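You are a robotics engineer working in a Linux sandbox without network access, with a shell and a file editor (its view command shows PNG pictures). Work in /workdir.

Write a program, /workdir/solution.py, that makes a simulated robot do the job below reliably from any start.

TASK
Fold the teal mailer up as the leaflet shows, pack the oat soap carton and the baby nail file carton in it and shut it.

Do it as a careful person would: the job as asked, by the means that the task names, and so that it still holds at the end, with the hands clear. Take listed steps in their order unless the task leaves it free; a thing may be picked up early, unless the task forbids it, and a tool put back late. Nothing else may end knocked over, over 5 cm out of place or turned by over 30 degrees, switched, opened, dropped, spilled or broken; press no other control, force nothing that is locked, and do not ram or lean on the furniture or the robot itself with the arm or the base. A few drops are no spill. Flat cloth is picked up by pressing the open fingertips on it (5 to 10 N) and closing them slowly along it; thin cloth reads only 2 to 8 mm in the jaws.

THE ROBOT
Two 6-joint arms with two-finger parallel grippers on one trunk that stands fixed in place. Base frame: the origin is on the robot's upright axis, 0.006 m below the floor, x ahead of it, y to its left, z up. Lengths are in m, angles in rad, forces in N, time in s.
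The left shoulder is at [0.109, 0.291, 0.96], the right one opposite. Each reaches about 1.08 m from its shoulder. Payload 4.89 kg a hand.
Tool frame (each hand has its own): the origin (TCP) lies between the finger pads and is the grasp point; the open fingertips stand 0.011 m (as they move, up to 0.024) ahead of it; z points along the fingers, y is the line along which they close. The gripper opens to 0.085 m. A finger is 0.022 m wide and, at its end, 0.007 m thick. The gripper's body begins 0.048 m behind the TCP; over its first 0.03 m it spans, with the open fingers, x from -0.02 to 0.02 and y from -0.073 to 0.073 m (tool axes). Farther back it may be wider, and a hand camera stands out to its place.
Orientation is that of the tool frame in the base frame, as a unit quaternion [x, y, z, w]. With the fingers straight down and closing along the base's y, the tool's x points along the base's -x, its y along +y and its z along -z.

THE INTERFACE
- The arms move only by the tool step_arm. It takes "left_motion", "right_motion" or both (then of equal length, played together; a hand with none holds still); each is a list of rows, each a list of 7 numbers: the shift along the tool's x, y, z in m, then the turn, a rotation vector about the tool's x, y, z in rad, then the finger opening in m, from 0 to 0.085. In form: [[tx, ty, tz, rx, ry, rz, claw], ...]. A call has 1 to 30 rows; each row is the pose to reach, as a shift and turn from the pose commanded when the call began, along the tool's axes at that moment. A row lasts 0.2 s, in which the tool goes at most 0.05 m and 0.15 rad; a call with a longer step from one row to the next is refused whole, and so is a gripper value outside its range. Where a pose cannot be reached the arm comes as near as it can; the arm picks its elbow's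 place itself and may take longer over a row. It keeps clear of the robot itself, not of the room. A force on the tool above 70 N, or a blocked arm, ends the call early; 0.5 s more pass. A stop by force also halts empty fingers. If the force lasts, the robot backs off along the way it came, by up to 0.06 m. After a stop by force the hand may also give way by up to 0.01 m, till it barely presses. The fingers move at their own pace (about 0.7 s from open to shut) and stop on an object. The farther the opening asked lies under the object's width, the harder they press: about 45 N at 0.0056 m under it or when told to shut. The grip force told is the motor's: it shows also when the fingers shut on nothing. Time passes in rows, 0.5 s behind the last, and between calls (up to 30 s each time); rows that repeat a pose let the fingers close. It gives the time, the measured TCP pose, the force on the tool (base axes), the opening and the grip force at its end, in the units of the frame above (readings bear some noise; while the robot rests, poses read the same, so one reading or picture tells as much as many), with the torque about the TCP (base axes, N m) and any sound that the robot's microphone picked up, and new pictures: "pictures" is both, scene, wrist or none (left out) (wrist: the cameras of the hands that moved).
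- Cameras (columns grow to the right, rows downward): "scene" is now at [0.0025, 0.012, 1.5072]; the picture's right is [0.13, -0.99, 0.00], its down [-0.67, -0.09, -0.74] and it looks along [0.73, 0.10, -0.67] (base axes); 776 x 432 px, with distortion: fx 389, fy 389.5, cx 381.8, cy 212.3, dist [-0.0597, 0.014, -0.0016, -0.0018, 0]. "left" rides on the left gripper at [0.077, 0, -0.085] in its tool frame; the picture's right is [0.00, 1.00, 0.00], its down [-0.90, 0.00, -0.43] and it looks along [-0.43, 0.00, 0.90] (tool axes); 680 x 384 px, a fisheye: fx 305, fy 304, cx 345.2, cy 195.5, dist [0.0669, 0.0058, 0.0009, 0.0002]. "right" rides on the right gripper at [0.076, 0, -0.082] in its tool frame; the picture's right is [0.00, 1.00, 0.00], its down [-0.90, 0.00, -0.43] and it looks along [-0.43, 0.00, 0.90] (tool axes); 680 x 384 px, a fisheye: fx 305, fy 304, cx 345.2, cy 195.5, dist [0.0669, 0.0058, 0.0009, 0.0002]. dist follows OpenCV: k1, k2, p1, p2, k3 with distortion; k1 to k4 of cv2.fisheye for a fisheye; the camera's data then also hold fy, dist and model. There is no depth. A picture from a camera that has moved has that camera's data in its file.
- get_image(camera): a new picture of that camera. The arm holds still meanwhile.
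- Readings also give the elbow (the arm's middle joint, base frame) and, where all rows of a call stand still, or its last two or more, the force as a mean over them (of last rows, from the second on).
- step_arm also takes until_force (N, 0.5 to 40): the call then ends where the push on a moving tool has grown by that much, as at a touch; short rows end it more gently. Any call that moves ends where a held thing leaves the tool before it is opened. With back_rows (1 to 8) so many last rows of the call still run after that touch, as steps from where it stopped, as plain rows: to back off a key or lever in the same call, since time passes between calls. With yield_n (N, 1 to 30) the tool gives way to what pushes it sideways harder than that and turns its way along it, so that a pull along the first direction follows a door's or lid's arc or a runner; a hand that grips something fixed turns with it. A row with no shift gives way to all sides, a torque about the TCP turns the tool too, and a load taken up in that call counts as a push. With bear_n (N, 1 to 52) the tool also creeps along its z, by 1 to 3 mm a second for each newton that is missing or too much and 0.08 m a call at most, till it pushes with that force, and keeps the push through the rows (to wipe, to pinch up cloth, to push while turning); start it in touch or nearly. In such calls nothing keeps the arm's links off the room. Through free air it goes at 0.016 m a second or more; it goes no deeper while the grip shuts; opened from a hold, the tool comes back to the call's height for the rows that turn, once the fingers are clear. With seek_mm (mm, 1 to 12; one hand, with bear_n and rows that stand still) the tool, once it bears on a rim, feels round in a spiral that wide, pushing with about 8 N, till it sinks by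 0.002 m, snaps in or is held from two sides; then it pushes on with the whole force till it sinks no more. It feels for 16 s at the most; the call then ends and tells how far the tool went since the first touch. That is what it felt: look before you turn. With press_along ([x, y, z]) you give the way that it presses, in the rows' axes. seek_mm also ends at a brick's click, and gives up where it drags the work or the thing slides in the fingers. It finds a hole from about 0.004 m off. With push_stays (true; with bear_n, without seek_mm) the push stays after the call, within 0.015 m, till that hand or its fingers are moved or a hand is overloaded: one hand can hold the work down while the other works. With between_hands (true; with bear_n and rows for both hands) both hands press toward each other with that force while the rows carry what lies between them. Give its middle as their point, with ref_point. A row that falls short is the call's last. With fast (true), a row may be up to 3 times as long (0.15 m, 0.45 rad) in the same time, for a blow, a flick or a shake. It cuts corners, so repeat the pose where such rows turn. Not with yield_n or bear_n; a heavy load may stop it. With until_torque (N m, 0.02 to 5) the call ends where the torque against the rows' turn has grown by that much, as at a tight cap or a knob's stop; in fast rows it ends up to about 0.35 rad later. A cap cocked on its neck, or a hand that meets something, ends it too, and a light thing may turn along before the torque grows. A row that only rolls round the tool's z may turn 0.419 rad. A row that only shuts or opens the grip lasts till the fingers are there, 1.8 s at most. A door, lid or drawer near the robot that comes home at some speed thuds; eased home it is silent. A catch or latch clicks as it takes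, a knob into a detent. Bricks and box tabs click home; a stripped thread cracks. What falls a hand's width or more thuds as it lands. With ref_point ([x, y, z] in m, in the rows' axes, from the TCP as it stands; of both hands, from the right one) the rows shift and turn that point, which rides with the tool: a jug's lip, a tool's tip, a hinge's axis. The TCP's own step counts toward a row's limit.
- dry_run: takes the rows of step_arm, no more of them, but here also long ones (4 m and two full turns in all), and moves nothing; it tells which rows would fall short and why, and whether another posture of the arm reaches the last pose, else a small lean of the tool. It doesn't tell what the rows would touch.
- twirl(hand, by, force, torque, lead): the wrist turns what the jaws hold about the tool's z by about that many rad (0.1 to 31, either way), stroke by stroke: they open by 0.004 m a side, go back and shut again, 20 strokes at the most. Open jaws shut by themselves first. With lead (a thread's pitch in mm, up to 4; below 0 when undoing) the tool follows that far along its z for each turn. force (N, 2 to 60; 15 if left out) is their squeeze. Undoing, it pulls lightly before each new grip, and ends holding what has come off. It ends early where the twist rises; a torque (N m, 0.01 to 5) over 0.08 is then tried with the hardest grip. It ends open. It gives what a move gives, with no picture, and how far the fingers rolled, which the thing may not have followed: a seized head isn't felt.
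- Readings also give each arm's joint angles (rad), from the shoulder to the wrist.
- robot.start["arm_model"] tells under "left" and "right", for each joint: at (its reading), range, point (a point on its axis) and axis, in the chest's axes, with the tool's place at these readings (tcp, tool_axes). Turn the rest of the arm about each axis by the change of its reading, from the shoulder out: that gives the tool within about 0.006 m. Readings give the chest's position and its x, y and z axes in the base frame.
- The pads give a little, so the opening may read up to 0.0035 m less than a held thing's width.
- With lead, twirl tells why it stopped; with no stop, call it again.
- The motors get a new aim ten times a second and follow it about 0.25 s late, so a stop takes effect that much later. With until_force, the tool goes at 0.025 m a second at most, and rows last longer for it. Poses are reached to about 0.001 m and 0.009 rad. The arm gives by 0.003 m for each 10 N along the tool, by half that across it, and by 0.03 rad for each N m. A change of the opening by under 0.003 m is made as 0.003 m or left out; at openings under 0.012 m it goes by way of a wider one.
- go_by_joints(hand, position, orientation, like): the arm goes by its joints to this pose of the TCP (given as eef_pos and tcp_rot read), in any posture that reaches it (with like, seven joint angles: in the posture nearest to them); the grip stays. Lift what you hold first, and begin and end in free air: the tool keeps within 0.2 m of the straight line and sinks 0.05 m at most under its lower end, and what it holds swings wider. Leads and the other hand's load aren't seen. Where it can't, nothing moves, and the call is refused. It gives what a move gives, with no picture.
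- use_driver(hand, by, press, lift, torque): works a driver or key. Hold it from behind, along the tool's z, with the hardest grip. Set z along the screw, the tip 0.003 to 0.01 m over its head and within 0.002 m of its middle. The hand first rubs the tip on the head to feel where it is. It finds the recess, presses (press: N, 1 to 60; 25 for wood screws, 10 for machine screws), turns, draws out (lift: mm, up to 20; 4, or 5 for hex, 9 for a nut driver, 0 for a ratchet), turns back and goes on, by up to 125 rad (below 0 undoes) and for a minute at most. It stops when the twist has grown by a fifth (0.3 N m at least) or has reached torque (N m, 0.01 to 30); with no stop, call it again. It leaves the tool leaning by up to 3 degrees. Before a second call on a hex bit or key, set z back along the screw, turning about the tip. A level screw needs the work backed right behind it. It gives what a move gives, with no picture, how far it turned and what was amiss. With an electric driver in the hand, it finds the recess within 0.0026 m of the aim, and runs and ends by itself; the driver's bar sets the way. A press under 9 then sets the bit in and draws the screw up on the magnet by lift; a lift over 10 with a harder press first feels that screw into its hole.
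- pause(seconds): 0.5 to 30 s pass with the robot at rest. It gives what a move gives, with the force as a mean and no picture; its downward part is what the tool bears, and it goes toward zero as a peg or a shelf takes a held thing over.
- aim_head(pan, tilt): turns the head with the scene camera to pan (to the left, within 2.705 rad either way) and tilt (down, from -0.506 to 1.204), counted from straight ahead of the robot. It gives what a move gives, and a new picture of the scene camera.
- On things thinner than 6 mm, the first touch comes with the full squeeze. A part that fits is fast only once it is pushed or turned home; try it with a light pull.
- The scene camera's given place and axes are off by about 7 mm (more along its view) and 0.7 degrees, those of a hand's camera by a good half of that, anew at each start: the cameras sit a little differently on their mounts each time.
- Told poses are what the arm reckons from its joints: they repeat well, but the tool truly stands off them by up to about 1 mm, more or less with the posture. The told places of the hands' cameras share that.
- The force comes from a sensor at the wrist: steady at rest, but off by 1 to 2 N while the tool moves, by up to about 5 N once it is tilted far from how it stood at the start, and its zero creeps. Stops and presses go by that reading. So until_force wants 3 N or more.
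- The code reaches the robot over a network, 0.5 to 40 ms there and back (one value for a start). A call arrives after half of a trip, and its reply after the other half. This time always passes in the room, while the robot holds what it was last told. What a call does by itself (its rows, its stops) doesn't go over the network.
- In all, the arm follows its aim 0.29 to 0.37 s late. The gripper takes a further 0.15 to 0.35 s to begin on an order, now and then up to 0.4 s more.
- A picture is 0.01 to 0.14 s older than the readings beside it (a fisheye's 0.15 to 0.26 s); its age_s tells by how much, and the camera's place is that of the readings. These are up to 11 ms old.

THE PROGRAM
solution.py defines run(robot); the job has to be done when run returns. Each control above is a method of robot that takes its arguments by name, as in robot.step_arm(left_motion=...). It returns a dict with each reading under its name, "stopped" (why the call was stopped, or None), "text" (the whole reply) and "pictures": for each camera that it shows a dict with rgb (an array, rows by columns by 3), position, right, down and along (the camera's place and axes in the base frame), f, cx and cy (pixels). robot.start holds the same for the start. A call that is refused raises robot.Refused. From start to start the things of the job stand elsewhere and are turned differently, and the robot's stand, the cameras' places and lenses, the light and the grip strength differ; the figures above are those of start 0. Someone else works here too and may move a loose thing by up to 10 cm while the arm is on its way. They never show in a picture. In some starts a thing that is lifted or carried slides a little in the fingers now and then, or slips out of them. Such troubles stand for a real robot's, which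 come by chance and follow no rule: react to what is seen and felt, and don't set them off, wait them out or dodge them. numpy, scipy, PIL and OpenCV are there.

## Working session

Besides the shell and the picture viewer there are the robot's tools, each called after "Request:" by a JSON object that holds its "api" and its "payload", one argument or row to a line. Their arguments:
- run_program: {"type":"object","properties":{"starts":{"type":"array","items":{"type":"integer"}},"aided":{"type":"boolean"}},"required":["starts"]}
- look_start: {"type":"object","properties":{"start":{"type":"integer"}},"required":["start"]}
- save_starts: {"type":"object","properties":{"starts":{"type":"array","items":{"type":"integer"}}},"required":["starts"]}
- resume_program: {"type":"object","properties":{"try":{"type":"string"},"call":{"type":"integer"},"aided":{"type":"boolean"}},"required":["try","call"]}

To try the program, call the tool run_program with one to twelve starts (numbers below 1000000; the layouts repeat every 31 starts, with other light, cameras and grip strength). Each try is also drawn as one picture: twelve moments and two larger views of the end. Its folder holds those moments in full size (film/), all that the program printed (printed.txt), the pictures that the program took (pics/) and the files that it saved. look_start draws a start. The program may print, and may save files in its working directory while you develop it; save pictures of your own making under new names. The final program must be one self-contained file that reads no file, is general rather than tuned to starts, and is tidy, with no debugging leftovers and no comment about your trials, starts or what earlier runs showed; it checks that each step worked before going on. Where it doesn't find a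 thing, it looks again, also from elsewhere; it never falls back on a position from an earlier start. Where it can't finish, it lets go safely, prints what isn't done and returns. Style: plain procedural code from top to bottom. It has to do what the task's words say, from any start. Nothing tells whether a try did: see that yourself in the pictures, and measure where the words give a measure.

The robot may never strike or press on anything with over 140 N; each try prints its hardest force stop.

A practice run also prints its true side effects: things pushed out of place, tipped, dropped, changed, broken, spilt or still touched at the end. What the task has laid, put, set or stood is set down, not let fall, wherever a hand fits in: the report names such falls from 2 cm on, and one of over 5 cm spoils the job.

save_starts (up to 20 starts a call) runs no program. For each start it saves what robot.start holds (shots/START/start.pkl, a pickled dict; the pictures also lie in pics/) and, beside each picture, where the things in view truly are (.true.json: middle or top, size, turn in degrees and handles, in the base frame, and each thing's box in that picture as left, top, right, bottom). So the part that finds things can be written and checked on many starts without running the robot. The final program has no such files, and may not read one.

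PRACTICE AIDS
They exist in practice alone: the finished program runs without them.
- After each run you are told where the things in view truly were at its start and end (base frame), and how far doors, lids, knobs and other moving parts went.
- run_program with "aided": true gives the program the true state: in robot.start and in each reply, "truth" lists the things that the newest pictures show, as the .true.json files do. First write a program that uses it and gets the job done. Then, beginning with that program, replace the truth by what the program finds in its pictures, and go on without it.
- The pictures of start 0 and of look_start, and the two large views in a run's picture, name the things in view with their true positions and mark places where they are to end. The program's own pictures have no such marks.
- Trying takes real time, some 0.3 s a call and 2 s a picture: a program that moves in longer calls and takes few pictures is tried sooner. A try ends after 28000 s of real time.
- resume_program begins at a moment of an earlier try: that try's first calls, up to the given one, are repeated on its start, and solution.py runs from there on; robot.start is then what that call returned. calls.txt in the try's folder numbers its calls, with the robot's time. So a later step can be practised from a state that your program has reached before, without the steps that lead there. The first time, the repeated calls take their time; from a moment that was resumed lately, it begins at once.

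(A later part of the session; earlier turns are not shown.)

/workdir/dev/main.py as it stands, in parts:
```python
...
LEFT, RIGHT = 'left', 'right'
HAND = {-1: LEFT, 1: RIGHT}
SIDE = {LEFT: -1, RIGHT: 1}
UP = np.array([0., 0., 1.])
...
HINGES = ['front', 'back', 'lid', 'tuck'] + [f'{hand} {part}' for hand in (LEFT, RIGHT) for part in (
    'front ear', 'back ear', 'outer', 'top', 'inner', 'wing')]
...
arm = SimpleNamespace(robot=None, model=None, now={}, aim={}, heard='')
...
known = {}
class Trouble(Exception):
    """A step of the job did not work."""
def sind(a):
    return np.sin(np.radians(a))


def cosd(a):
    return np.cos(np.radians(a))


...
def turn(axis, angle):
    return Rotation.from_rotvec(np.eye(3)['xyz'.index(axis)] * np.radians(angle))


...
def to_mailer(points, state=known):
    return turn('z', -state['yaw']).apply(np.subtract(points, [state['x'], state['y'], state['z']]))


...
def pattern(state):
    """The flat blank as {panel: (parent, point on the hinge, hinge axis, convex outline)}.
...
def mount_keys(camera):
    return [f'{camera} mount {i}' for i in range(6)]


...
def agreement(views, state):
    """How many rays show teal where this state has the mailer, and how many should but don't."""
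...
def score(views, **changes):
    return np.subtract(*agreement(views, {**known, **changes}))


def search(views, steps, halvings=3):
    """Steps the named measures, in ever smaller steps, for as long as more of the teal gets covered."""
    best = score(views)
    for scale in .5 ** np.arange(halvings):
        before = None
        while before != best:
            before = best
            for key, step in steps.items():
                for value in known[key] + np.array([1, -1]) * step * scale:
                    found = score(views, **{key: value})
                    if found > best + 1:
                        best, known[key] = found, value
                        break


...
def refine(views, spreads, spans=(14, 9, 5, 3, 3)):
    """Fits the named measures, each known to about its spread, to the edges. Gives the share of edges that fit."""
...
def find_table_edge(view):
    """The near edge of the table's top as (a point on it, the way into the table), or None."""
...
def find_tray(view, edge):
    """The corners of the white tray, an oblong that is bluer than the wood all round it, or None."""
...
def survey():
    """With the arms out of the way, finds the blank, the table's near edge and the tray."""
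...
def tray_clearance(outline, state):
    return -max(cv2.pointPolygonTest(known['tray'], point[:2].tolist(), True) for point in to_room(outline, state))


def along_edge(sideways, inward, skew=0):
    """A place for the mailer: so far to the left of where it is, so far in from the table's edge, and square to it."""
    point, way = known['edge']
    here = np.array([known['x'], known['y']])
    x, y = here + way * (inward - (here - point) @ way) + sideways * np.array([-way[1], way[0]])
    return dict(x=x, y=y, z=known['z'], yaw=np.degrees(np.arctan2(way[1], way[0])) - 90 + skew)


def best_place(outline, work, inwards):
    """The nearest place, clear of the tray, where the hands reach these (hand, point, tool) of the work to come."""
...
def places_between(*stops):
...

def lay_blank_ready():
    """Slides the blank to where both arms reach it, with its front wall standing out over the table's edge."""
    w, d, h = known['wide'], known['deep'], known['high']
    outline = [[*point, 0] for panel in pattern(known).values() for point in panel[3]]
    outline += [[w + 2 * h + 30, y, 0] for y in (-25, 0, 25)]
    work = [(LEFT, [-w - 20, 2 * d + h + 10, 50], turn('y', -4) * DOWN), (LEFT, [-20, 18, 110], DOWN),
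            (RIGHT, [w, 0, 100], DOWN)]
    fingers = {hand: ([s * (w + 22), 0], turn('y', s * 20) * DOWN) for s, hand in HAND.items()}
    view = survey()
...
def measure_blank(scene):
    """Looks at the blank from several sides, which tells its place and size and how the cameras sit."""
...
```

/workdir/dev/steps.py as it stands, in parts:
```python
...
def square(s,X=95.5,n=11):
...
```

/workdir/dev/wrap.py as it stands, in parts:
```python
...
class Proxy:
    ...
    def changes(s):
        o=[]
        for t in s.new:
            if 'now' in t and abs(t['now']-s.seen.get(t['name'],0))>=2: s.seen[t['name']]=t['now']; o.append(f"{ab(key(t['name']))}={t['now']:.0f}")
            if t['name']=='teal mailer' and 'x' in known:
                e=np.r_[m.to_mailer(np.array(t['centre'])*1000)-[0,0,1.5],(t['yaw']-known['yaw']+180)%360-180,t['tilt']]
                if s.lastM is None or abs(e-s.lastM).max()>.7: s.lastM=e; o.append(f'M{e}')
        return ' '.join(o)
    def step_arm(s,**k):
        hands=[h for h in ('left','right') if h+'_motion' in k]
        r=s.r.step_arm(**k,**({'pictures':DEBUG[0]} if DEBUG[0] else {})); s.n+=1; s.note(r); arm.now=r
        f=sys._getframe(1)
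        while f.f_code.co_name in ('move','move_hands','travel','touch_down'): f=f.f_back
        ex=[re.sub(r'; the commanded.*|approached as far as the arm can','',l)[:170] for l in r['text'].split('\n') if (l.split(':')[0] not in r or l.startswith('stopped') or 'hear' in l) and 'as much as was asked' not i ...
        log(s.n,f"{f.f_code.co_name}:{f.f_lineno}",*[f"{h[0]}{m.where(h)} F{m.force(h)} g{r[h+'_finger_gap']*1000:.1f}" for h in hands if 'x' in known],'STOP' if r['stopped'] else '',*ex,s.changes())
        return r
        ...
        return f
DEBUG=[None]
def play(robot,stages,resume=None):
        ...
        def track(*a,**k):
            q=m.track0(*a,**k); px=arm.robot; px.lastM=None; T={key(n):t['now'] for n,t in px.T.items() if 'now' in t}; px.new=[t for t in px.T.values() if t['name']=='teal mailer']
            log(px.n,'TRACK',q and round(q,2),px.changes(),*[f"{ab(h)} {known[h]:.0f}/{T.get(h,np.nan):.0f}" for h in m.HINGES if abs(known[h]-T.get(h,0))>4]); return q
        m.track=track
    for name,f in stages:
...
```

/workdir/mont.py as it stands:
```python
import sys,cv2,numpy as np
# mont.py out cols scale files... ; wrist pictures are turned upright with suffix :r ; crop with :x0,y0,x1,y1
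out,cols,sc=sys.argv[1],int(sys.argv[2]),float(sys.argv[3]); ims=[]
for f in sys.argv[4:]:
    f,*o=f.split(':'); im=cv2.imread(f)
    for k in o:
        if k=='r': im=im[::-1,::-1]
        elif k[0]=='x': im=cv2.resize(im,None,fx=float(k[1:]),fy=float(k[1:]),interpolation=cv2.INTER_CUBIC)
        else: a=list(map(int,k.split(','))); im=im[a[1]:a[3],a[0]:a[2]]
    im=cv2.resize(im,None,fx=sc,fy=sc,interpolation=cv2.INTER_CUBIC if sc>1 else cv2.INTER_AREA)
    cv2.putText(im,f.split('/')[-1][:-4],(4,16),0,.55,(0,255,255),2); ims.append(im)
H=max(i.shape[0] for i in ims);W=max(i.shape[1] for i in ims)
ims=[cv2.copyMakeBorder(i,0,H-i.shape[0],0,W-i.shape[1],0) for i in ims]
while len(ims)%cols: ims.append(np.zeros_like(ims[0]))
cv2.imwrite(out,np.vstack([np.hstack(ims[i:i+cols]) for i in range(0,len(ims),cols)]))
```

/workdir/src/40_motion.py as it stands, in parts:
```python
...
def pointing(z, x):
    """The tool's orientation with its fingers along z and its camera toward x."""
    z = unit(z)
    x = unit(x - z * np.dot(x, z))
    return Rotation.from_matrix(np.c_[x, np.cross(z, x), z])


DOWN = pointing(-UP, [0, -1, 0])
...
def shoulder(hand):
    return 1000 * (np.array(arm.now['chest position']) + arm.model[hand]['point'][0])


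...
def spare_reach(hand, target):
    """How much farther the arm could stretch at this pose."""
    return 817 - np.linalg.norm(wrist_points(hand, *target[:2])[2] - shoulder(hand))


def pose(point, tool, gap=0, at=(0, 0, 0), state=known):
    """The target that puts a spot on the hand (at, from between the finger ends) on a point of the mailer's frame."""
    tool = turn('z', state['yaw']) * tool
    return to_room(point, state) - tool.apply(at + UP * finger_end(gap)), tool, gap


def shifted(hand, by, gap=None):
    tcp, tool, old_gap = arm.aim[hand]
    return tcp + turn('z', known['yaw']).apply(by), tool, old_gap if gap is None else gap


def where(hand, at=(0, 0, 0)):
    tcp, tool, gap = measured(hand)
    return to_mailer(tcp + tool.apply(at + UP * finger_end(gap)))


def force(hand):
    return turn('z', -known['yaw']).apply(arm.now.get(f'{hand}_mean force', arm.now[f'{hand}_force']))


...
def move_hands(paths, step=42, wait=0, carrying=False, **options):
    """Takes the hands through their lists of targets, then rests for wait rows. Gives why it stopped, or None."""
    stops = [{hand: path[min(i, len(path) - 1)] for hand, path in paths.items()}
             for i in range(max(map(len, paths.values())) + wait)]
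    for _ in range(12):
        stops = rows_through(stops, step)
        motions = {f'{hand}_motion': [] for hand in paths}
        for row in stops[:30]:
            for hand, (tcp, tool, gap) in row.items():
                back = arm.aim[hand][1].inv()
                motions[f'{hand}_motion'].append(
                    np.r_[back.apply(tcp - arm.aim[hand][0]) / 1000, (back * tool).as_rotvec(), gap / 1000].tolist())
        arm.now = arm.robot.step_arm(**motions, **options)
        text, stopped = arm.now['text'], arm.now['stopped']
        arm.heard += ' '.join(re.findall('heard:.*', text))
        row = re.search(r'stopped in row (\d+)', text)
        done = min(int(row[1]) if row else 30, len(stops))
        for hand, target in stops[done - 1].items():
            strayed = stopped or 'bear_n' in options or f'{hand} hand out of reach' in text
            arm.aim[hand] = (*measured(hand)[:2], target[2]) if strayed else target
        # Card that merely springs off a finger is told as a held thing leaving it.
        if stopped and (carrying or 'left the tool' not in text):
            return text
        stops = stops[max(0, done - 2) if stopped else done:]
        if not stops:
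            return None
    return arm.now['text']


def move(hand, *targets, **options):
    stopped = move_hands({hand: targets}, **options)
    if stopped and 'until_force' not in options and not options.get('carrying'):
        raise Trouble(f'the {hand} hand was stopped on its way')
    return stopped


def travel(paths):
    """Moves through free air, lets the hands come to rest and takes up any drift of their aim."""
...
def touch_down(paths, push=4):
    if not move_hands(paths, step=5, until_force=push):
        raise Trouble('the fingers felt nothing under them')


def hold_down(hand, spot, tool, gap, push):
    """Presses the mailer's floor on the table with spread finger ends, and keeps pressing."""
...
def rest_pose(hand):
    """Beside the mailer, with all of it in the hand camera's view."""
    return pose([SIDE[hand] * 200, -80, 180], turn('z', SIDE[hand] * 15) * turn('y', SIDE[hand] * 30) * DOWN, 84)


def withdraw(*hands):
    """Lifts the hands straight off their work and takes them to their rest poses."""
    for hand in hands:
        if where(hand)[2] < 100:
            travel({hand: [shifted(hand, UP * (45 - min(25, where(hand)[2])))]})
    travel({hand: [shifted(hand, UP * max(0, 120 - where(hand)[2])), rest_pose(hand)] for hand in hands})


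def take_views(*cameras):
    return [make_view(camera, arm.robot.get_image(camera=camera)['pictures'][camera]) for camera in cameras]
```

```bash
cd /workdir; for d in $(ls -d runs/*|tail -4); do echo $d; cat $d/log.txt; done
```

```text
runs/036_start0
== place @0 t=0 real=0
1 survey:553 
3 lay_blank_ready:621 l[-114.4 -0.6 54.7] F[0.7 -0.2 -2.1] g0.0 r[115.5 -0. 54.9] F[-0.9 -1. 1.1] g0.0 M[3.9 3. -21.5 1. 0. ]
4 lay_blank_ready:622 l[-115.1 -0.1 -17.2] F[0.7 0.1 0. ] g0.0 r[115.6 -0.1 -17.6] F[-1.3 0.3 2.3] g0.0 STOP 
5 lay_blank_ready:623 l[-114.9 0.1 -18.4] F[-4.3 -2.1 11.7] g0.0 r[114.6 0.3 -18.4] F[5.1 -1.6 10.3] g0.0 
6 lay_blank_ready:624 l[-17.1 -74.5 -17.6] F[-0.3 1.3 1.1] g0.0 r[182.6 19.6 -18.9] F[-8. -2.6 25.9] g0.0 M[79.3 -20.6 -21.5 23. 0. ]
7 lay_blank_ready:626 l[-17.1 -74. 131.2] F[0.5 -0.7 -1.6] g0.0 r[184. 19.8 116.1] F[-0.1 -0.1 1.2] g0.0 M[82.5 -20.4 -21.5 23. 0. ]
8 lay_blank_ready:626 r[182.8 19.2 131.2] F[-0.5 -0.6 1.4] g0.0 
9 survey:553 l[-122.9 -395. 306.4] F[-0.1 -0.4 -0.5] g84.0 r[923.8 6.6 307.8] F[0.2 0.4 0.5] g84.8 
11 measure_blank:638 l[-129.9 -20.2 189.3] F[0. -0.3 -0.5] g84.0 r[129.8 -19.9 190.2] F[-0.9 0.1 0.6] g84.8 M[5.2 0.6 -19.2 0.2 0. ]
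14 measure_blank:638 l[-149.9 69.9 169.8] F[0.1 -0.7 -0.7] g84.0 r[150.6 70.3 170.4] F[-0.5 -0.4 0.4] g84.8 
17 measure_blank:638 l[-169.5 -40. 110.1] F[0.3 -0.6 -1.1] g84.0 r[170. -40.1 109.9] F[-0.5 0.3 1.2] g84.8 
20 measure_blank:638 l[-200.6 -79.9 179.5] F[0.7 -1.2 -2.5] g84.0 r[200.2 -79.6 180.8] F[-1.2 -0.4 1.2] g84.8 
== extra @22 t=42 real=73
{'wide': np.float64(93.3), 'deep': np.float64(56.5), 'high': np.float64(63.0), 'x': np.float64(727.24), 'y': np.float64(234.51), 'z': np.float64(745.76), 'yaw': np.float64(-87.84), 'left mount 0': np.float64(5.08), 'left mount 1': np.float64(0.94), 'left mount 2': np.float64(1.51), 'left mount 3': np.float64(-0.1), 'left mount 4': np.float64(0.07), 'left mount 5': np.float64(0.17), 'right mount 0': np.float64(-1.9), 'right mount 1': np.float64(2.52), 'right mount 2': np.float64(-11.73), 'right mount 3': np.float64(0.29), 'right mount 4': np.float64(-0.18), 'right mount 5': np.float64(0.06), 'scene mount 0': np.float64(0.82), 'scene mount 1': np.float64(-4.39), 'scene mount 2': np.float64(3.6), 'scene mount 3': np.float64(0.96), 'scene mount 4': np.float64(-0.28), 'scene mount 5': np.float64(0.24)}
23 extra:8 r[261.3 165.5 170.2] F[-0.2 0.1 0.9] g84.8 M[-0.5 -0.2 0.7 -0.2 0. ]
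25 extra:8 r[284.2 190.1 120.2] F[-0.6 0.7 0.9] g84.8 
== END @26 t=50 real=82
runs/036_start1
== place @0 t=0 real=0
1 survey:553 
3 lay_blank_ready:621 l[-121.9 -28. 173.3] F[0.7 0.9 0.7] g0.0 r[115.4 -0. 169.9] F[0.2 -0.6 -0.7] g0.0 M[3.4 -4.7 10.4 0.4 0. ]
4 lay_blank_ready:621 l[-116.6 -9.2 84.6] F[0.6 0.5 1. ] g0.0 r[114.8 0.7 54.9] F[0.6 -0.1 0.4] g0.0 
5 lay_blank_ready:622 l[-116.2 -5.1 31.1] F[0.7 1. 0.9] g0.0 r[115.3 0.5 14.2] F[0.4 0. 0.3] g0.0 STOP 
6 lay_blank_ready:623 l[-109.2 -5.5 13.6] F[-1.7 -0.6 5.7] g0.0 r[114. 0.7 13.2] F[4.5 -0.8 10. ] g0.0 M[1.3 -4. 10.4 0.4 0. ]
7 lay_blank_ready:624 l[-176.8 -170.7 13.1] F[2.7 12.7 32.1] g0.0 r[-10.4 -34.8 13.6] F[4.6 1.5 7. ] g0.0 M[-83.6 -95.8 10.4 34.4 0. ]
8 lay_blank_ready:626 l[-175.5 -172.7 146.2] F[1.4 0.8 1.3] g0.0 r[-11. -35.6 159.8] F[0.5 -0.3 -0.4] g0.0 M[-84.3 -99.4 10.4 34.4 0. ]
9 lay_blank_ready:626 l[-176.4 -170.9 163.1] F[1.3 1.2 1. ] g0.0 r[-11.2 -34.7 163.5] F[0.4 0. -0.5] g0.0 
10 survey:553 l[-301.5 -711.3 287.5] F[0.3 -0.8 0.2] g84.4 r[483.5 85.3 288.1] F[1.3 0.1 -0.3] g84.4 
12 lay_blank_ready:621 l[-116. 0.3 55.1] F[1.9 0.6 1.2] g0.0 r[115.6 0.1 55.1] F[0.2 -0.2 -0.7] g0.0 M[0.7 -4.4 7.1 0.9 0. ]
13 lay_blank_ready:622 l[-115.9 0.6 11.1] F[2. 0. 1.9] g0.0 r[115.2 0.6 10.8] F[-0.3 -1. 0.6] g0.0 STOP 
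14 lay_blank_ready:623 l[-115.5 0.9 10.3] F[-2.2 -3.6 11.5] g0.0 r[114.9 0.3 9.7] F[6.2 -2.5 10.8] g0.0 
15 lay_blank_ready:624 l[-122.7 -11.2 10.3] F[3. 5.8 14.2] g0.0 r[104.4 5. 10. ] F[6. -2.2 9.7] g0.0 M[-6.7 -8. 7.1 4.9 0. ]
16 lay_blank_ready:626 l[-122.4 -12.1 152.3] F[1.7 -0.1 1.4] g0.0 r[103.4 4.9 156. ] F[0.3 -1. -0.7] g0.0 M[-6.5 -9. 7.1 4.9 0. ]
17 lay_blank_ready:626 l[-122.7 -11.1 160.3] F[1.8 -0.1 1. ] g0.0 r[104.2 4.5 159.9] F[-0.2 -0.3 -0.9] g0.0 
18 survey:553 l[-519.5 -393.5 283.6] F[0.4 -0.2 0.7] g84.7 r[577.6 -161.7 283.6] F[0.7 -0.2 0.1] g84.0 
20 measure_blank:638 l[-130.2 -20.6 189.3] F[1.4 0.5 0.8] g84.7 r[130.3 -19.3 189.3] F[-0. -0. -0.3] g84.0 M[0.6 -4.9 7.4 1. 0. ]
23 measure_blank:638 l[-149.6 69.9 170.1] F[1. 0.4 0.7] g84.7 r[150.9 70.7 169.2] F[0.6 -0.3 -0.3] g84.0 
26 measure_blank:638 l[-170.1 -40.6 110.8] F[1.2 0.7 0.7] g84.7 r[170.5 -39.9 110. ] F[0.4 -0.2 -0.4] g84.0 
29 measure_blank:638 l[-200.6 -80. 180.6] F[2.9 0.2 1.7] g84.7 r[199.8 -79.5 179.3] F[0. -0.8 -0.3] g84.0 
== extra @31 t=59 real=106
{'wide': np.float64(93.3), 'deep': np.float64(56.5), 'high': np.float64(63.0), 'x': np.float64(720.84), 'y': np.float64(-20.41), 'z': np.float64(733.43), 'yaw': np.float64(-97.3), 'left mount 0': np.float64(1.87), 'left mount 1': np.float64(4.35), 'left mount 2': np.float64(4.31), 'left mount 3': np.float64(0.14), 'left mount 4': np.float64(0.12), 'left mount 5': np.float64(0.01), 'right mount 0': np.float64(0.08), 'right mount 1': np.float64(1.02), 'right mount 2': np.float64(-1.15), 'right mount 3': np.float64(0.35), 'right mount 4': np.float64(0.05), 'right mount 5': np.float64(0.44), 'scene mount 0': np.float64(0.72), 'scene mount 1': np.float64(-1.82), 'scene mount 2': np.float64(-9.69), 'scene mount 3': np.float64(-0.19), 'scene mount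 4': np.float64(-0.0), 'scene mount 5': np.float64(0.56)}
32 extra:8 r[490.7 28.5 170. ] F[1. -0.3 -0.1] g84.0 M[0.6 0.2 -0.9 0.3 0. ]
34 extra:8 r[521.4 42.1 119.8] F[0.4 -0.6 0.3] g84.0 
== END @35 t=67 real=114
runs/036_start18
== place @0 t=0 real=0
1 survey:553 
3 lay_blank_ready:621 l[-115.2 0.2 170.1] F[-0.8 -1. -0.1] g0.0 r[138. -23.2 173.7] F[-0.5 0.2 0. ] g0.0 M[9.4 12. -7.7 0.3 0. ]
4 lay_blank_ready:621 l[-115.1 -0.3 54.9] F[-0.4 -0.7 0.2] g0.0 r[123.6 -9.6 94.6] F[-0.8 0.5 -0.1] g0.0 
5 lay_blank_ready:622 l[-114.8 0.3 -3.7] F[-0.1 0.2 1.6] g0.0 r[118.8 -3.6 14.2] F[-0.5 0.4 -1.1] g0.0 STOP 
6 lay_blank_ready:623 l[-114.2 0.5 -4.7] F[-2.8 -1.2 11.3] g0.0 r[111.5 -3.9 -4.4] F[2.2 -0.7 5.9] g0.0 M[9.9 12.9 -7.7 0.3 0. ]
7 lay_blank_ready:624 l[-19.8 -48.5 -3.7] F[-1.5 0.7 2.2] g0.0 r[182.8 -129.7 -4.5] F[-4.7 6.1 26.6] g0.0 M[93.6 -76.2 -7.7 -20.7 0. ]
8 lay_blank_ready:626 l[-20.2 -47.5 146. ] F[-0.5 -0.1 0.4] g0.0 r[182. -131.5 129.4] F[-0.9 0.3 -0.8] g0.0 M[94.5 -78.8 -7.7 -20.7 0. ]
9 lay_blank_ready:626 r[182.8 -129.9 145.5] F[-0.9 0.2 -0.8] g0.0 
10 survey:553 l[-272.9 -122.7 316.4] F[-0.3 -0. 0.2] g84.1 r[737.6 -609.3 316.5] F[0.5 -0.3 0.1] g84.1 
12 measure_blank:638 l[-130.1 -19.4 190.1] F[-0.1 -0.1 0. ] g84.1 r[130. -21.1 189.2] F[-1. 0.4 -0.1] g84.1 M[3.5 15.1 -8.9 -0. 0. ]
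15 measure_blank:638 l[-150. 70.2 169.5] F[-0.3 0. 0.4] g84.1 r[149.7 70.2 170.2] F[-0.6 -0.3 -0.3] g84.1 
18 measure_blank:638 l[-170.2 -39.7 110.2] F[-0.2 0.1 0.6] g84.1 r[170. -40.4 108.9] F[-1. 0.1 -0.5] g83.5 
21 measure_blank:638 l[-200.2 -79.8 180.1] F[-0.2 -0.5 0.4] g84.1 r[200. -79.5 179.5] F[-1.7 -0.1 -0.8] g83.5 
== extra @23 t=41 real=75
{'wide': np.float64(93.3), 'deep': np.float64(56.5), 'high': np.float64(63.0), 'x': np.float64(650.18), 'y': np.float64(248.87), 'z': np.float64(734.07), 'yaw': np.float64(-84.95), 'left mount 0': np.float64(3.12), 'left mount 1': np.float64(0.49), 'left mount 2': np.float64(1.64), 'left mount 3': np.float64(0.11), 'left mount 4': np.float64(0.09), 'left mount 5': np.float64(0.28), 'right mount 0': np.float64(-7.48), 'right mount 1': np.float64(-0.19), 'right mount 2': np.float64(1.82), 'right mount 3': np.float64(-0.24), 'right mount 4': np.float64(-0.52), 'right mount 5': np.float64(0.27), 'scene mount 0': np.float64(3.68), 'scene mount 1': np.float64(-1.79), 'scene mount 2': np.float64(17.12), 'scene mount 3': np.float64(-0.09), 'scene mount 4': np.float64(-0.15), 'scene mount 5': np.float64(0.05)}
24 extra:8 r[292.7 135.3 170.2] F[-0.5 0.3 -0.2] g84.1 M[-0.1 -0.2 0.4 -0. 0. ]
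26 extra:8 r[315.3 160.1 120.2] F[-0.8 -0.4 -0.1] g83.5 
== END @27 t=48 real=84
runs/036_start30
== place @0 t=0 real=0
1 survey:553 
3 lay_blank_ready:621 l[-116. -0.2 54.5] F[-0.6 1. -0.6] g0.0 r[114.9 -1.1 55.6] F[-0.4 0.7 -0.8] g0.0 M[11.4 17.9 3.9 -0.4 0. ]
4 lay_blank_ready:622 l[-115.9 -0.5 8.6] F[-0.4 0.6 1.1] g0.0 r[114.6 -1.2 8.6] F[-0.6 0.7 1. ] g0.0 STOP 
5 lay_blank_ready:623 l[-115.5 -0.5 7.1] F[-3.9 -0.3 10.7] g0.0 r[113.5 -0.7 7.4] F[5.4 -0.6 10.6] g0.0 
6 lay_blank_ready:624 l[-13.6 -83.8 8. ] F[-2.7 3.3 4.4] g0.0 r[184.4 5.4 7.2] F[-14.2 -0.7 27.4] g0.0 
7 lay_blank_ready:626 l[-13.7 -83.5 155.9] F[-0.1 0.5 0.3] g0.0 r[187.1 6.2 139.5] F[0.3 0.5 -0.2] g0.0 
8 lay_blank_ready:626 r[184.5 5.8 157.2] F[-0.1 0.8 -0.8] g0.0 
9 survey:553 l[-39.4 -286.8 324.1] F[-0.2 -0. -0.1] g84.3 r[1035.8 33.2 325.7] F[0.2 0.3 -0.1] g84.0 
11 lay_blank_ready:621 l[-116.1 0.6 53.7] F[-0.8 1.1 -0.3] g0.0 r[115.4 -0.6 54.6] F[-0.6 1.2 -0.6] g0.0 
12 lay_blank_ready:622 l[-115.7 0.1 8. ] F[-0.5 1. 1.3] g0.0 r[115.5 -0.5 8.3] F[-1. -0.1 -0.9] g0.0 STOP 
13 lay_blank_ready:623 l[-115.7 0. 7.1] F[-3.9 -1.1 10.9] g0.0 r[112.8 -0. 7.3] F[4.9 -0.4 10.9] g0.0 
14 lay_blank_ready:624 l[-13.9 -82.7 8.1] F[-3.3 2.1 4.9] g0.0 r[183.9 6.3 7.1] F[-15.3 0.2 25.8] g0.0 
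15 lay_blank_ready:626 l[-13.7 -82.5 155.3] F[-0.2 0.9 0.4] g0.0 r[187.4 6.5 139. ] F[-0.2 1. -0.4] g0.0 
16 lay_blank_ready:626 l[-13.8 -82.4 158.3] F[-0.2 1.1 0.2] g0.0 r[183.4 6.6 157.1] F[-0.1 1.1 -0.7] g0.0 
17 survey:553 l[-38.5 -287. 324.9] F[0. 0.3 -0.2] g84.0 r[1035.3 32.5 323.2] F[-0.6 0.7 -0.3] g84.3 
19 lay_blank_ready:621 l[-116. 0.1 54.7] F[-0.9 1. -0.4] g0.0 r[115.4 -1.8 54.2] F[-0.6 0.9 -0.9] g0.0 
20 lay_blank_ready:622 l[-115.5 -0.6 8. ] F[-0.2 1. 0.4] g0.0 r[115.5 -1.6 8.2] F[-1.2 0.9 0.9] g0.0 STOP 
21 lay_blank_ready:623 l[-115.7 -0.5 6.9] F[-4.2 -0.8 11.7] g0.0 r[113.2 -0.5 7. ] F[5.5 -1.2 10.5] g0.0 
22 lay_blank_ready:624 l[-14.3 -81.4 8. ] F[-2.2 1.9 3.4] g0.0 r[183.7 7.2 6.9] F[-15.3 -1.5 25.5] g0.0 
23 lay_blank_ready:626 l[-13.8 -81.7 155.7] F[-0.3 1. 0.4] g0.0 r[186.4 8.2 139.1] F[-0.5 0.8 -0.4] g0.0 
24 lay_blank_ready:626 r[183.3 6.9 157.4] F[0.2 0.9 -0.5] g0.0 
25 survey:553 l[-37.6 -287.2 322.7] F[-0. 0.2 -0.2] g84.7 r[1035.4 31.6 323.3] F[-0.5 0.4 -0.4] g84.0 
FAILED place Trouble('the blank did not slide to where it can be folded')
```

```bash
cd /workdir
python3 mont.py a.png 3 0.62 runs/036_start0/pics/02[4-9]_right.png runs/036_start18/pics/02[5-9]_right.png runs/036_start1/pics/03[3-9]_right.png; ls runs/036_start0/pics/*.png
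```

```text
runs/036_start0/pics/000_left.png
runs/036_start0/pics/000_right.png
runs/036_start0/pics/000_scene.png
runs/036_start0/pics/002_scene.png
runs/036_start0/pics/013_scene.png
runs/036_start0/pics/016_left.png
runs/036_start0/pics/017_right.png
runs/036_start0/pics/019_left.png
runs/036_start0/pics/020_right.png
runs/036_start0/pics/023_left.png
runs/036_start0/pics/024_right.png
runs/036_start0/pics/026_left.png
runs/036_start0/pics/027_right.png
runs/036_start0/pics/030_right.png
runs/036_start0/pics/032_right.png
```

View /workdir/a.png

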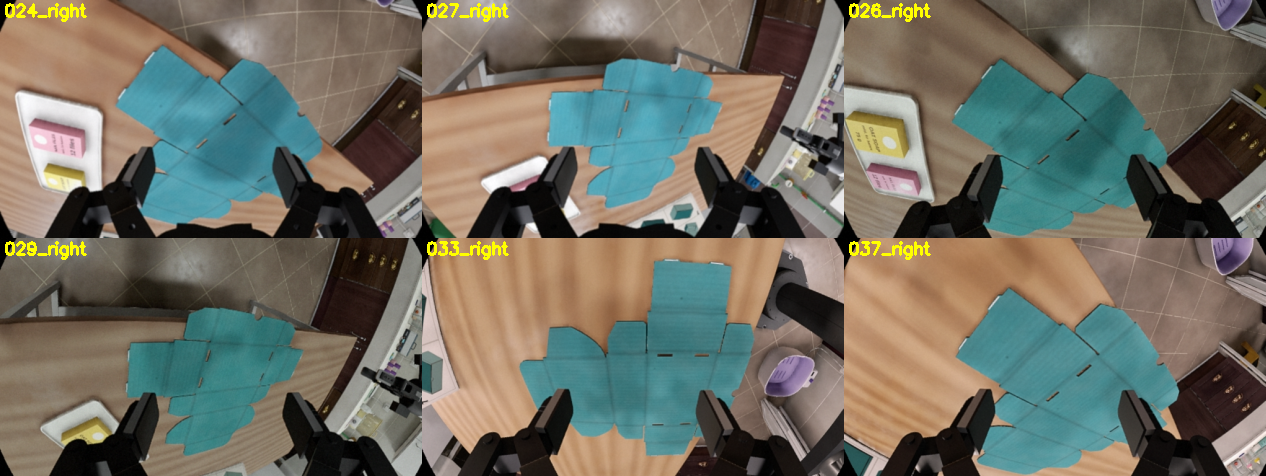

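```bash
cd /workdir && python3 - <<'E'
p='src/50_place.py'; s=open(p).read()
a=s.index("def lay_blank_ready")
s=s[:a]+'''def measure_blank(scene, views):
    """Fits the blank's place and size, and how the cameras sit, to all these views. Tells whether they agree."""
    search(views[:2], dict(x=8, y=8, z=8, yaw=2))
    spreads = dict(x=30, y=30, z=30, yaw=5)
    for camera in (LEFT, RIGHT, 'scene'):
        spreads.update(zip(mount_keys(camera), (8, 8, 20, .8, .8, .8) if camera == 'scene' else (4, 4, 6, .5, .5, .5)))
    refine(views + [scene], spreads, (20, 14, 9, 5))
    if refine(views + [scene], dict(spreads, **dict.fromkeys(('wide', 'deep', 'high'), len(views) / 4)), (5, 3, 3)) < .7:
        return False
    known['edge'] = find_table_edge(scene) or known['edge']
    tray = find_tray(scene, known['edge'])
    known['tray'] = known['tray'] if tray is None else tray
    return covers([scene])


def slide_blank(scene):
    """Cages the blank between two fingers, set in opposite inside corners of it, and slides it to its best place."""
    w, d, h = known['wide'], known['deep'], known['high']
    outline = [[*point, 0] for panel in pattern(known).values() for point in panel[3]]
    outline += [[w + 2 * h + 30, y, 0] for y in (-25, 0, 25)]
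    work = [(LEFT, [-w, 2 * d + h + 10, 30], turn('y', -8) * DOWN), (LEFT, [-45, 18, 100], DOWN), (RIGHT, [w, 0, 100], DOWN)]
    end = max((-1, 1), key=lambda end: min(
        spare_reach(hand, pose([s * (w + 60), s * end * (d + 15), 0], DOWN)) for s, hand in HAND.items()))

    def corner(s, clear, z, place=known):
        return pose([s * (w + 55 + clear), s * end * (d + 13 + clear), z], turn('y', s * 15) * DOWN, state=place)

    travel({hand: [(*corner(s, 12, 130)[:2], 84)] for s, hand in HAND.items()})
    if not measure_blank(scene, take_views(LEFT, RIGHT)):
        return None
    goal = best_place(outline, work, [d + 38])
    ways = [places_between(known, goal)]
    for sideways in (0, 40, 80, 120):
        stop = along_edge(sideways, d + 45)
        ways.append(places_between(known, dict(stop, yaw=known['yaw']), dict(stop, yaw=goal['yaw']), goal))
    way = max(ways, key=lambda way: min(12, *(tray_clearance(outline, place) for place in way[len(way) // 8:])))
    travel({hand: [corner(s, 12, 20)] for s, hand in HAND.items()})
    touch_down({hand: [corner(s, 12, -20)] for s, hand in HAND.items()})
    table = min(where(hand)[2] for hand in SIDE)
    travel({hand: [corner(s, 0, table)] + [corner(s, 0, table, place) for place in way + [goal] * 2]
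            + [corner(s, 8, table + 3, goal), corner(s, 8, 120, goal)] for s, hand in HAND.items()})
    return goal


def lay_blank_ready():
    """Brings the blank to where both arms reach it, with its front wall standing out over the table's edge."""
    scene = survey()
    for _ in range(4):
        goal = slide_blank(scene)
        scene = survey()
        if not goal or np.hypot(goal['x'] - known['x'], goal['y'] - known['y']) > 25:
            continue
        views = []
        for (x, y, z), heading, lean in (
                ((130, -20, 190), 0, 8), ((150, 70, 170), 90, 8), ((170, -40, 110), 45, 15), ((200, -80, 180), 15, 30)):
            travel({hand: [pose([s * x, y, z], turn('y', s * lean) * turn('z', s * heading) * DOWN, 84)]
                    for s, hand in HAND.items()})
            views += take_views(LEFT, RIGHT)
        if measure_blank(scene, views) and abs(goal['yaw'] - known['yaw']) < 5:
            point, way = known['edge']
            if abs(([known['x'], known['y']] - point) @ way - known['deep'] - 38) < 9:
                return
    raise Trouble('the blank did not slide to where it can be folded')


'''
open(p,'w').write(s)

p='src/30_fit.py'; s=open(p).read()
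s=s.replace('''def search(views''','''def covers(views):
    shown, missing = agreement(views, known)
    return missing < .12 * shown


def search(views''',1)
open(p,'w').write(s)

p='src/40_motion.py'; s=open(p).read()
s=s.replace('''        row = re.search(r'stopped in row (\\d+)', text)
        done = min(int(row[1]) if row else 30, len(stops))
''','''        row = re.search(r'stopped in row (\\d+)', text) or re.search(r'out of reach[^(]*?(\\d+) \\(', text)
        done = min(int(row[1]) if row else 30, len(stops))
''')
s=s.replace("for _ in range(12):","for _ in range(20):")
s=s.replace('''def shifted(''','''def lean_for_reach(hand, point, tool, axis):
    """The least lean, outward (axis y) or to the front (axis x), with which the hand gets to a point."""
    leans = [turn(axis, angle * (SIDE[hand] if axis == 'y' else 1)) for angle in range(0, 25, 4)]
    return next((lean for lean in leans if spare_reach(hand, pose(point, lean * tool)) > 10), leans[-1])


def shifted(''',1)
s+='''def track(cameras, *hinges):
    """Measures anew where the mailer lies and how its hinges stand; the named ones may have moved far."""
    views = take_views(*cameras)
    steps = dict(dict.fromkeys(hinges, 12), x=4, y=4, yaw=2)
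    search(views, steps, 2)
    if not covers(views):
        views += take_views(*{'scene', LEFT, RIGHT}.difference(cameras))
        guesses = [dict(x=known['x'] + x, y=known['y'] + y, yaw=known['yaw'] + yaw)
                   for x in range(-105, 106, 35) for y in range(-105, 106, 35) for yaw in (-25, 0, 25)]
        known.update(max(guesses, key=lambda guess: score(views, **guess)))
        search(views, dict(steps, x=16, y=16, yaw=8), 4)
        if not covers(views):
            raise Trouble('the mailer does not look as it should')
    bent = {hinge: 15 if hinge in hinges else 6 for hinge in HINGES if known[hinge] or hinge in hinges}
    return refine(views, dict(bent, x=10, y=10, yaw=5))


'''
open(p,'w').write(s)

open('src/60_fold.py','w').write('''# ---------------------------------------------------------------- folding the walls

def hold_floor(hand):
    """Holds the floor down from this hand's side, clear of the other side's wall."""
    s = SIDE[hand]
    hold_down(hand, [s * 40, 0], turn('y', s * 17) * pointing(-UP, [s, 0, 0]), 30, 38)


def catch_flap(s, hinge, y, length, angle, depth):
    """Raises a flat flap by rubbing a pad up its cut edge, and pinches it at the angle, depth from its hinge."""
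    hand = HAND[s]

    def under(a, r, lean=8, gap=44):
        point = [s * (hinge + r * cosd(a) + 1.5 * sind(a)), y, table + 1.5 + r * sind(a) - 1.5 * cosd(a)]
        return pose(point, turn('y', s * lean) * DOWN, gap, (0, -s * gap / 2, 0))

    for push in (11, 14, 17, 20):
        table = 0
        tcp, tool, gap = under(0, length + 8)
        travel({hand: [(tcp + z * UP, tool, gap) for z in (40, 9)]})
        touch_down({hand: [(tcp - 10 * UP, tool, gap)]})
        table, idle, r = where(hand, (0, -s * gap / 2, 0))[2], force(hand)[0], length - 3.5
        for _ in range(4):
            move(hand, under(0, r), step=3, wait=1)
            felt = s * (force(hand)[0] - idle)
            if abs(felt - push) < 3:
                break
            r -= np.clip((push - felt) / 2.8, -3, 3.5)
        for angles in ((.7, 1.4, 2.2, 3, 4.5, 6.5, 9), (12, 15, 18, 21), (24, 27, 30, 33)):
            move(hand, *[under(a, r - a / 15) for a in angles])
            felt = s * (force(hand)[0] - idle)
            if felt < 2:
                break
            if felt < push - 3:
                r -= (push - felt) / 2.8
                move(hand, under(angles[-1], r - angles[-1] / 15))
        else:
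            move(hand, *[under(*stage) for stage in np.linspace((33, r - 2, 8, 44), (angle, depth, 90 - angle, 44), 8)])
            middle = [s * (hinge + depth * cosd(angle)), y, 1.5 + depth * sind(angle)]
            move(hand, *[under(angle, depth, 90 - angle, gap) for gap in (36, 28, 20, 12)],
                 pose(middle, turn('y', s * (90 - angle)) * DOWN), wait=3)
            return
        travel({hand: [shifted(hand, [s * 25, 0, 0]), shifted(hand, [s * 25, 0, 70])]})
        track([hand, 'scene'])
    raise Trouble(f'a flap on the {hand} could not be raised')


def fold_back_wall():
    """Swings the lid, and the back wall with it, over by the left wing, so far that the wall's crease stays."""
    w, d, h = known['wide'], known['deep'], known['high']
    peak, tilt, wing = 136, 72, 60

    def carry(wall, lid, gap=0, depth=22):
        spot = [11.6 - w - depth * cosd(wing), 66.5, depth * sind(wing)]
        point = [0, d, 1.5] + turn('x', wall).apply([0, h, 0]) + turn('x', lid).apply(spot)
        return pose(point, turn('x', lid) * turn('y', wing - 90) * DOWN, gap)

    hold_down(RIGHT, [45, -30], turn('z', 35) * turn('x', 30) * DOWN, 60, 45)
    track([LEFT, 'scene'])
    catch_flap(-1, w - 11.6, d + h + 66.5, 54.8, wing, 22)
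    move(LEFT, *[carry(a, tilt * sind(a * 90 / peak)) for a in np.linspace(0, peak, 21)], wait=20)
    move(LEFT, *[carry(*angles) for angles in np.linspace((peak, tilt), (80, 55), 9)], *[carry(80, 55, 50, 26)] * 2)
    travel({LEFT: [carry(80, 55, 50, 85), rest_pose(LEFT)]})
    withdraw(RIGHT)
    known.update({'back': 66, 'lid': -25, 'left wing': 30})
    track(CAMERAS, 'back', 'lid', 'left wing')


def fold_front_wall():
    """Pushes the front wall up and over, from under the table's edge, while the left hand holds the floor."""
    d, h = known['deep'], known['high']

    def under(a, r):
        point = [65, -d - r * cosd(a) - 1.5 * sind(a), 1.5 + r * sind(a) - 1.5 * cosd(a)]
        return pose(point, turn('x', 45) * DOWN, 0, (-11, 0, 0))

    travel({RIGHT: [under(35, h + 70), under(-8, h + 30), under(-14, h - 4)]})
    move(RIGHT, under(0, h - 6), under(12, h - 10), *[under(a, h - 15) for a in np.linspace(24, 134, 16)], wait=20)
    travel({RIGHT: [under(a, h - 13) for a in range(120, 50, -15)] + [under(50, h + 50), rest_pose(RIGHT)]})
    known['front'] = 74
    track(CAMERAS, 'front')


def fold_ear(s, wall):
    """Bends an ear of the front or back wall far inward, so that it springs back to about square."""
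    hand, end, tool = HAND[s], 1 if wall == 'back' else -1, turn('y', s * 45) * DOWN
    w, d, raised = known['wide'], known['deep'], turn('x', end * known[wall])

    def against(a, clear=0):
        normal = raised.apply([s * sind(a), 0, -cosd(a)])
        point = [s * (w - 3.3), end * d, 1.5] + raised.apply([s * 40 * cosd(a), end * 32, 40 * sind(a)])
        spot = np.clip(3 * tool.inv().apply(normal), -1, 1) * [-11, -7, 0]
        return pose(point + (1.5 + clear) * normal, tool, 0, spot)

    tcp, *rest = against(0, 10)
    travel({hand: [(tcp + turn('z', known['yaw']).apply(by), *rest) for by in ([s * 40, 0, 60], [s * 40, 0, 10], [0, 0, 0])]})
    move(hand, *[against(a) for a in np.linspace(0, 145, 16)], wait=20)
    travel({hand: [against(a) for a in np.linspace(145, 70, 6)] + [pose([s * (w + 70), 0, 75], tool, 60)]})
    known[f'{hand} {wall} ear'] = 82
    track(CAMERAS, wall, f'{hand} {wall} ear')


def fold_until(hinge, least, fold, *arguments):
    for _ in range(3):
        fold(*arguments)
        if known[hinge] > least:
            return
    raise Trouble(f'the {hinge} crease did not stay folded')


def fold_walls_and_ears():
    fold_until('back', 40, fold_back_wall)
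    hold_down(LEFT, [-45, 18], DOWN, 40, 38)
    track([RIGHT, 'scene'])
    fold_until('front', 45, fold_front_wall)
    for wall in ('front', 'back'):
        fold_until(f'right {wall} ear', 60, fold_ear, 1, wall)
    withdraw(LEFT, RIGHT)
    hold_floor(RIGHT)
    track([LEFT, 'scene'])
    for wall in ('front', 'back'):
        fold_until(f'left {wall} ear', 60, fold_ear, -1, wall)


def raise_side(s):
    """Creases the outer side wall by lifting the flap that hangs on it."""
    hand, w, h = HAND[s], known['wide'], known['high']
    tool = turn('y', s * 10) * DOWN

    def carry(a, gap=0, depth=40):
        return pose([s * (w + (h + 6) * cosd(a) + depth * sind(10)), 0, 1.5 + (h + 6) * sind(a) + depth * cosd(10)], tool, gap)

    catch_flap(s, w + h + 3.7, 0, h + 1.5, 80, 40)
    move(hand, *[carry(a) for a in range(0, 91, 9)], wait=12)
    move(hand, carry(80), carry(70), carry(60), *[carry(60, 44)] * 2, carry(60, 44, 80))
    travel({hand: [pose([s * (w + 2 * h), 0, 2 * h + 9], turn('y', s * 25) * DOWN, 60)]})
    known.update({f'{hand} outer': 46, f'{hand} top': 8, f'{hand} inner': 22})
    track([hand, 'scene'], f'{hand} outer', f'{hand} inner')


def square_walls():
    """Presses on the right ears and draws them together, which stands the front and back wall upright."""
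    tool, x, h, push = pointing(-UP, [1, 0, 0]), known['wide'] + 2.2, known['high'], 11
    tool = lean_for_reach(RIGHT, [x, 0, h + 30], tool, 'y') * tool

    def ridge(gap):
        return np.sqrt((h + 3) ** 2 - (52 - gap / 2) ** 2)

    travel({RIGHT: [shifted(RIGHT, UP * max(0, h + 25 - where(RIGHT)[2])), pose([x, 0, h + 30], tool, 84),
                    pose([x, 0, h + 13], tool, 84)]})
    idle = force(RIGHT)
    touch_down({RIGHT: [pose([x, 0, h - 12], tool, 84)]})
    y, z = 0, where(RIGHT)[2] - push / 3.3 - ridge(84)
    for gap in range(78, 29, -6):
        move(RIGHT, shifted(RIGHT, 0 * UP, gap), pose([x, y, z + ridge(gap)], tool, gap), wait=2)
        felt = force(RIGHT) - idle
        y, z = y + np.clip(felt[1] / 8, -1, 1), z + np.clip((felt[2] - push) / 5, -1.5, 1.5)


def roll_side(s):
    """Rolls the inner wall over the ears with one finger while the other backs the outer wall. Tells if it went down."""
    hand, w, h = HAND[s], known['wide'], known['high']

    def on_inner(outer, inner, r):
        return np.array([w + (h + 6.5) * cosd(outer) + r * cosd(inner) + 1.5 * sind(inner),
                         1.5 + (h + 6.5) * sind(outer) + r * sind(inner) - 1.5 * cosd(inner)])

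    def upper(spot, lean, gap):
        return pose([s * spot[0], 0, spot[1]], turn('y', s * lean) * DOWN, gap, (0, s * gap / 2, 0))

    def fork(inner, r, below):
        across = on_inner(90, inner, r) - [w + 2.7, h - below]
        return upper(on_inner(90, inner, r), np.degrees(np.arctan2(across[1], -across[0])), np.hypot(*across))

    travel({hand: [pose([s * (w + 112), 0, h], turn('y', s * 54) * DOWN, 60)]})
    idle = force(hand)[2]
    move(hand, *[upper(on_inner(a, a + 28, 48), 54, 60) for a in range(32, 89, 8)], step=15)
    for stage in ((135, 46, 7), (150, 44, 13), (165, 42, 20), (180, 40, 21), (190, 39, 22), (200, 39, 23),
                  (210, 38, 25), (220, 38, 27), (230, 38, 29), (240, 38, 30), (250, 38, 30)):
        move(hand, fork(*stage), step=5, wait=1)
        if force(hand)[2] - idle > 14:
            return False
    return True


def seat_side(s):
    """With the double wall between its pads, the hand presses the ridge down with its palm until the tabs click."""
    hand, x, tool = HAND[s], s * (known['wide'] - 3.5), turn('x', 38) * DOWN
    z = known['high'] - 51
    arm.heard = ''
    move(hand, pose([x - s * .8, 36, z + 16], tool, 15), *[pose([x, 36, z + 16], tool, 8.5)] * 4, step=10)
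    move(hand, pose([x, 36, z], tool, 8.5), step=3)
    while z > -35 and force(hand)[2] < 52 and arm.heard.count('click') < 2:
        z -= 4
        move(hand, pose([x, 36, z], tool, 8.5))
    move(hand, pose([x, 36, z - 2], tool, 8.5), wait=3)
    move(hand, *[pose([x, 36, known['high'] - 41], tool, 8.5)] * 2)
    return 'click' in arm.heard


def fold_side(s):
    hand, other = HAND[s], HAND[-s]
    fold_until(f'{hand} outer', 25, raise_side, s)
    if s < 0:
        square_walls()
    if not roll_side(s):
        raise Trouble(f'the {hand} inner wall jammed')
    tool = lean_for_reach(hand, [s * known['wide'], 0, 32], DOWN, 'x') * DOWN
    move(hand, pose([s * (known['wide'] - 3.5), 0, 32], tool, 9), wait=4)
    if s < 0:
        travel({other: [shifted(other, 30 * UP)]})
        hold_floor(other)
    move(hand, pose([s * (known['wide'] - 4.3), 0, 32], tool, 15), wait=2)
    if not seat_side(s):
        raise Trouble(f'the {hand} tabs did not click')
    move(hand, *[shifted(hand, 0 * UP, 30)] * 3, shifted(hand, [0, -36, 70], 30))
    withdraw(LEFT, RIGHT)
    known.update({f'{hand} {part}': 90 for part in ('outer', 'top', 'inner', 'front ear', 'back ear')}, front=88, back=88)
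    track(CAMERAS, 'lid', 'left wing')


def fold_sides():
    fold_side(-1)
    hold_floor(LEFT)
    track([RIGHT, 'scene'])
    fold_side(1)


''')
p='src/10_model.py'; s=open(p).read()
s=s.replace("UP = np","CAMERAS = ('scene', LEFT, RIGHT)\nUP = np",1)
open(p,'w').write(s)

p='dev/wrap.py'; s=open(p).read()
s=s.replace("or 'hear' in l) and","or 'hear' in l or 'out of reach' in l) and")
s=s.replace("""; return q
""","""
            if CHEAT[0]:
                known.update({h:T[h] for h in m.HINGES if h in T and known[h]}); t=px.T['teal mailer']; known.update(x=t['centre'][0]*1000,y=t['centre'][1]*1000) if abs(px.lastM[:2]).max()>1.5 else 0
            return q
""")
s=s.replace("DEBUG=[None]","DEBUG=[None]; CHEAT=[False]")
s=s.replace("""        return ' '.join(o)""","""            if 'carton' in t['name'] or 'tray' in t['name']:
                e=np.r_[np.array(t['centre'])*1000,t['yaw'],t.get('tilt',0)]; old=s.seen.setdefault(t['name'],e)
                if abs(e-old).max()>2.5 and 'x' in known: s.seen[t['name']]=e; o.append(f"{t['name'].split()[-2]}{np.r_[m.to_mailer(e[:3]),(e[3]-known['yaw']+90)%180-90,e[4]]}")
        return ' '.join(o)""")
open(p,'w').write(s)
E
cat > solution.py <<'E'
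import sys; sys.path.insert(0,'/workdir/dev')
from wrap import *
from main import *
CHEAT[0]=True
def extra():
    lay_blank_ready()
    c=to_mailer([*known['tray'].mean(0),known['z']]); b=to_mailer(shoulder(RIGHT))-c; az=np.degrees(np.arctan2(b[0],-b[1]))
    for a,z in ((az,170),(az+50,120)):
        travel({RIGHT:[pose(c+turn('z',a).apply([0,-40,z]),turn('z',az)*turn('x',12)*turn('z',a-az)*DOWN,84)]}); take_views(RIGHT)
    withdraw(RIGHT)
def run(robot):
    play(robot,[('place',extra),('walls',fold_walls_and_ears),('sides',fold_sides)])
E
sh build.sh; python3 -c "import solution"
```

```text
(no output)
```

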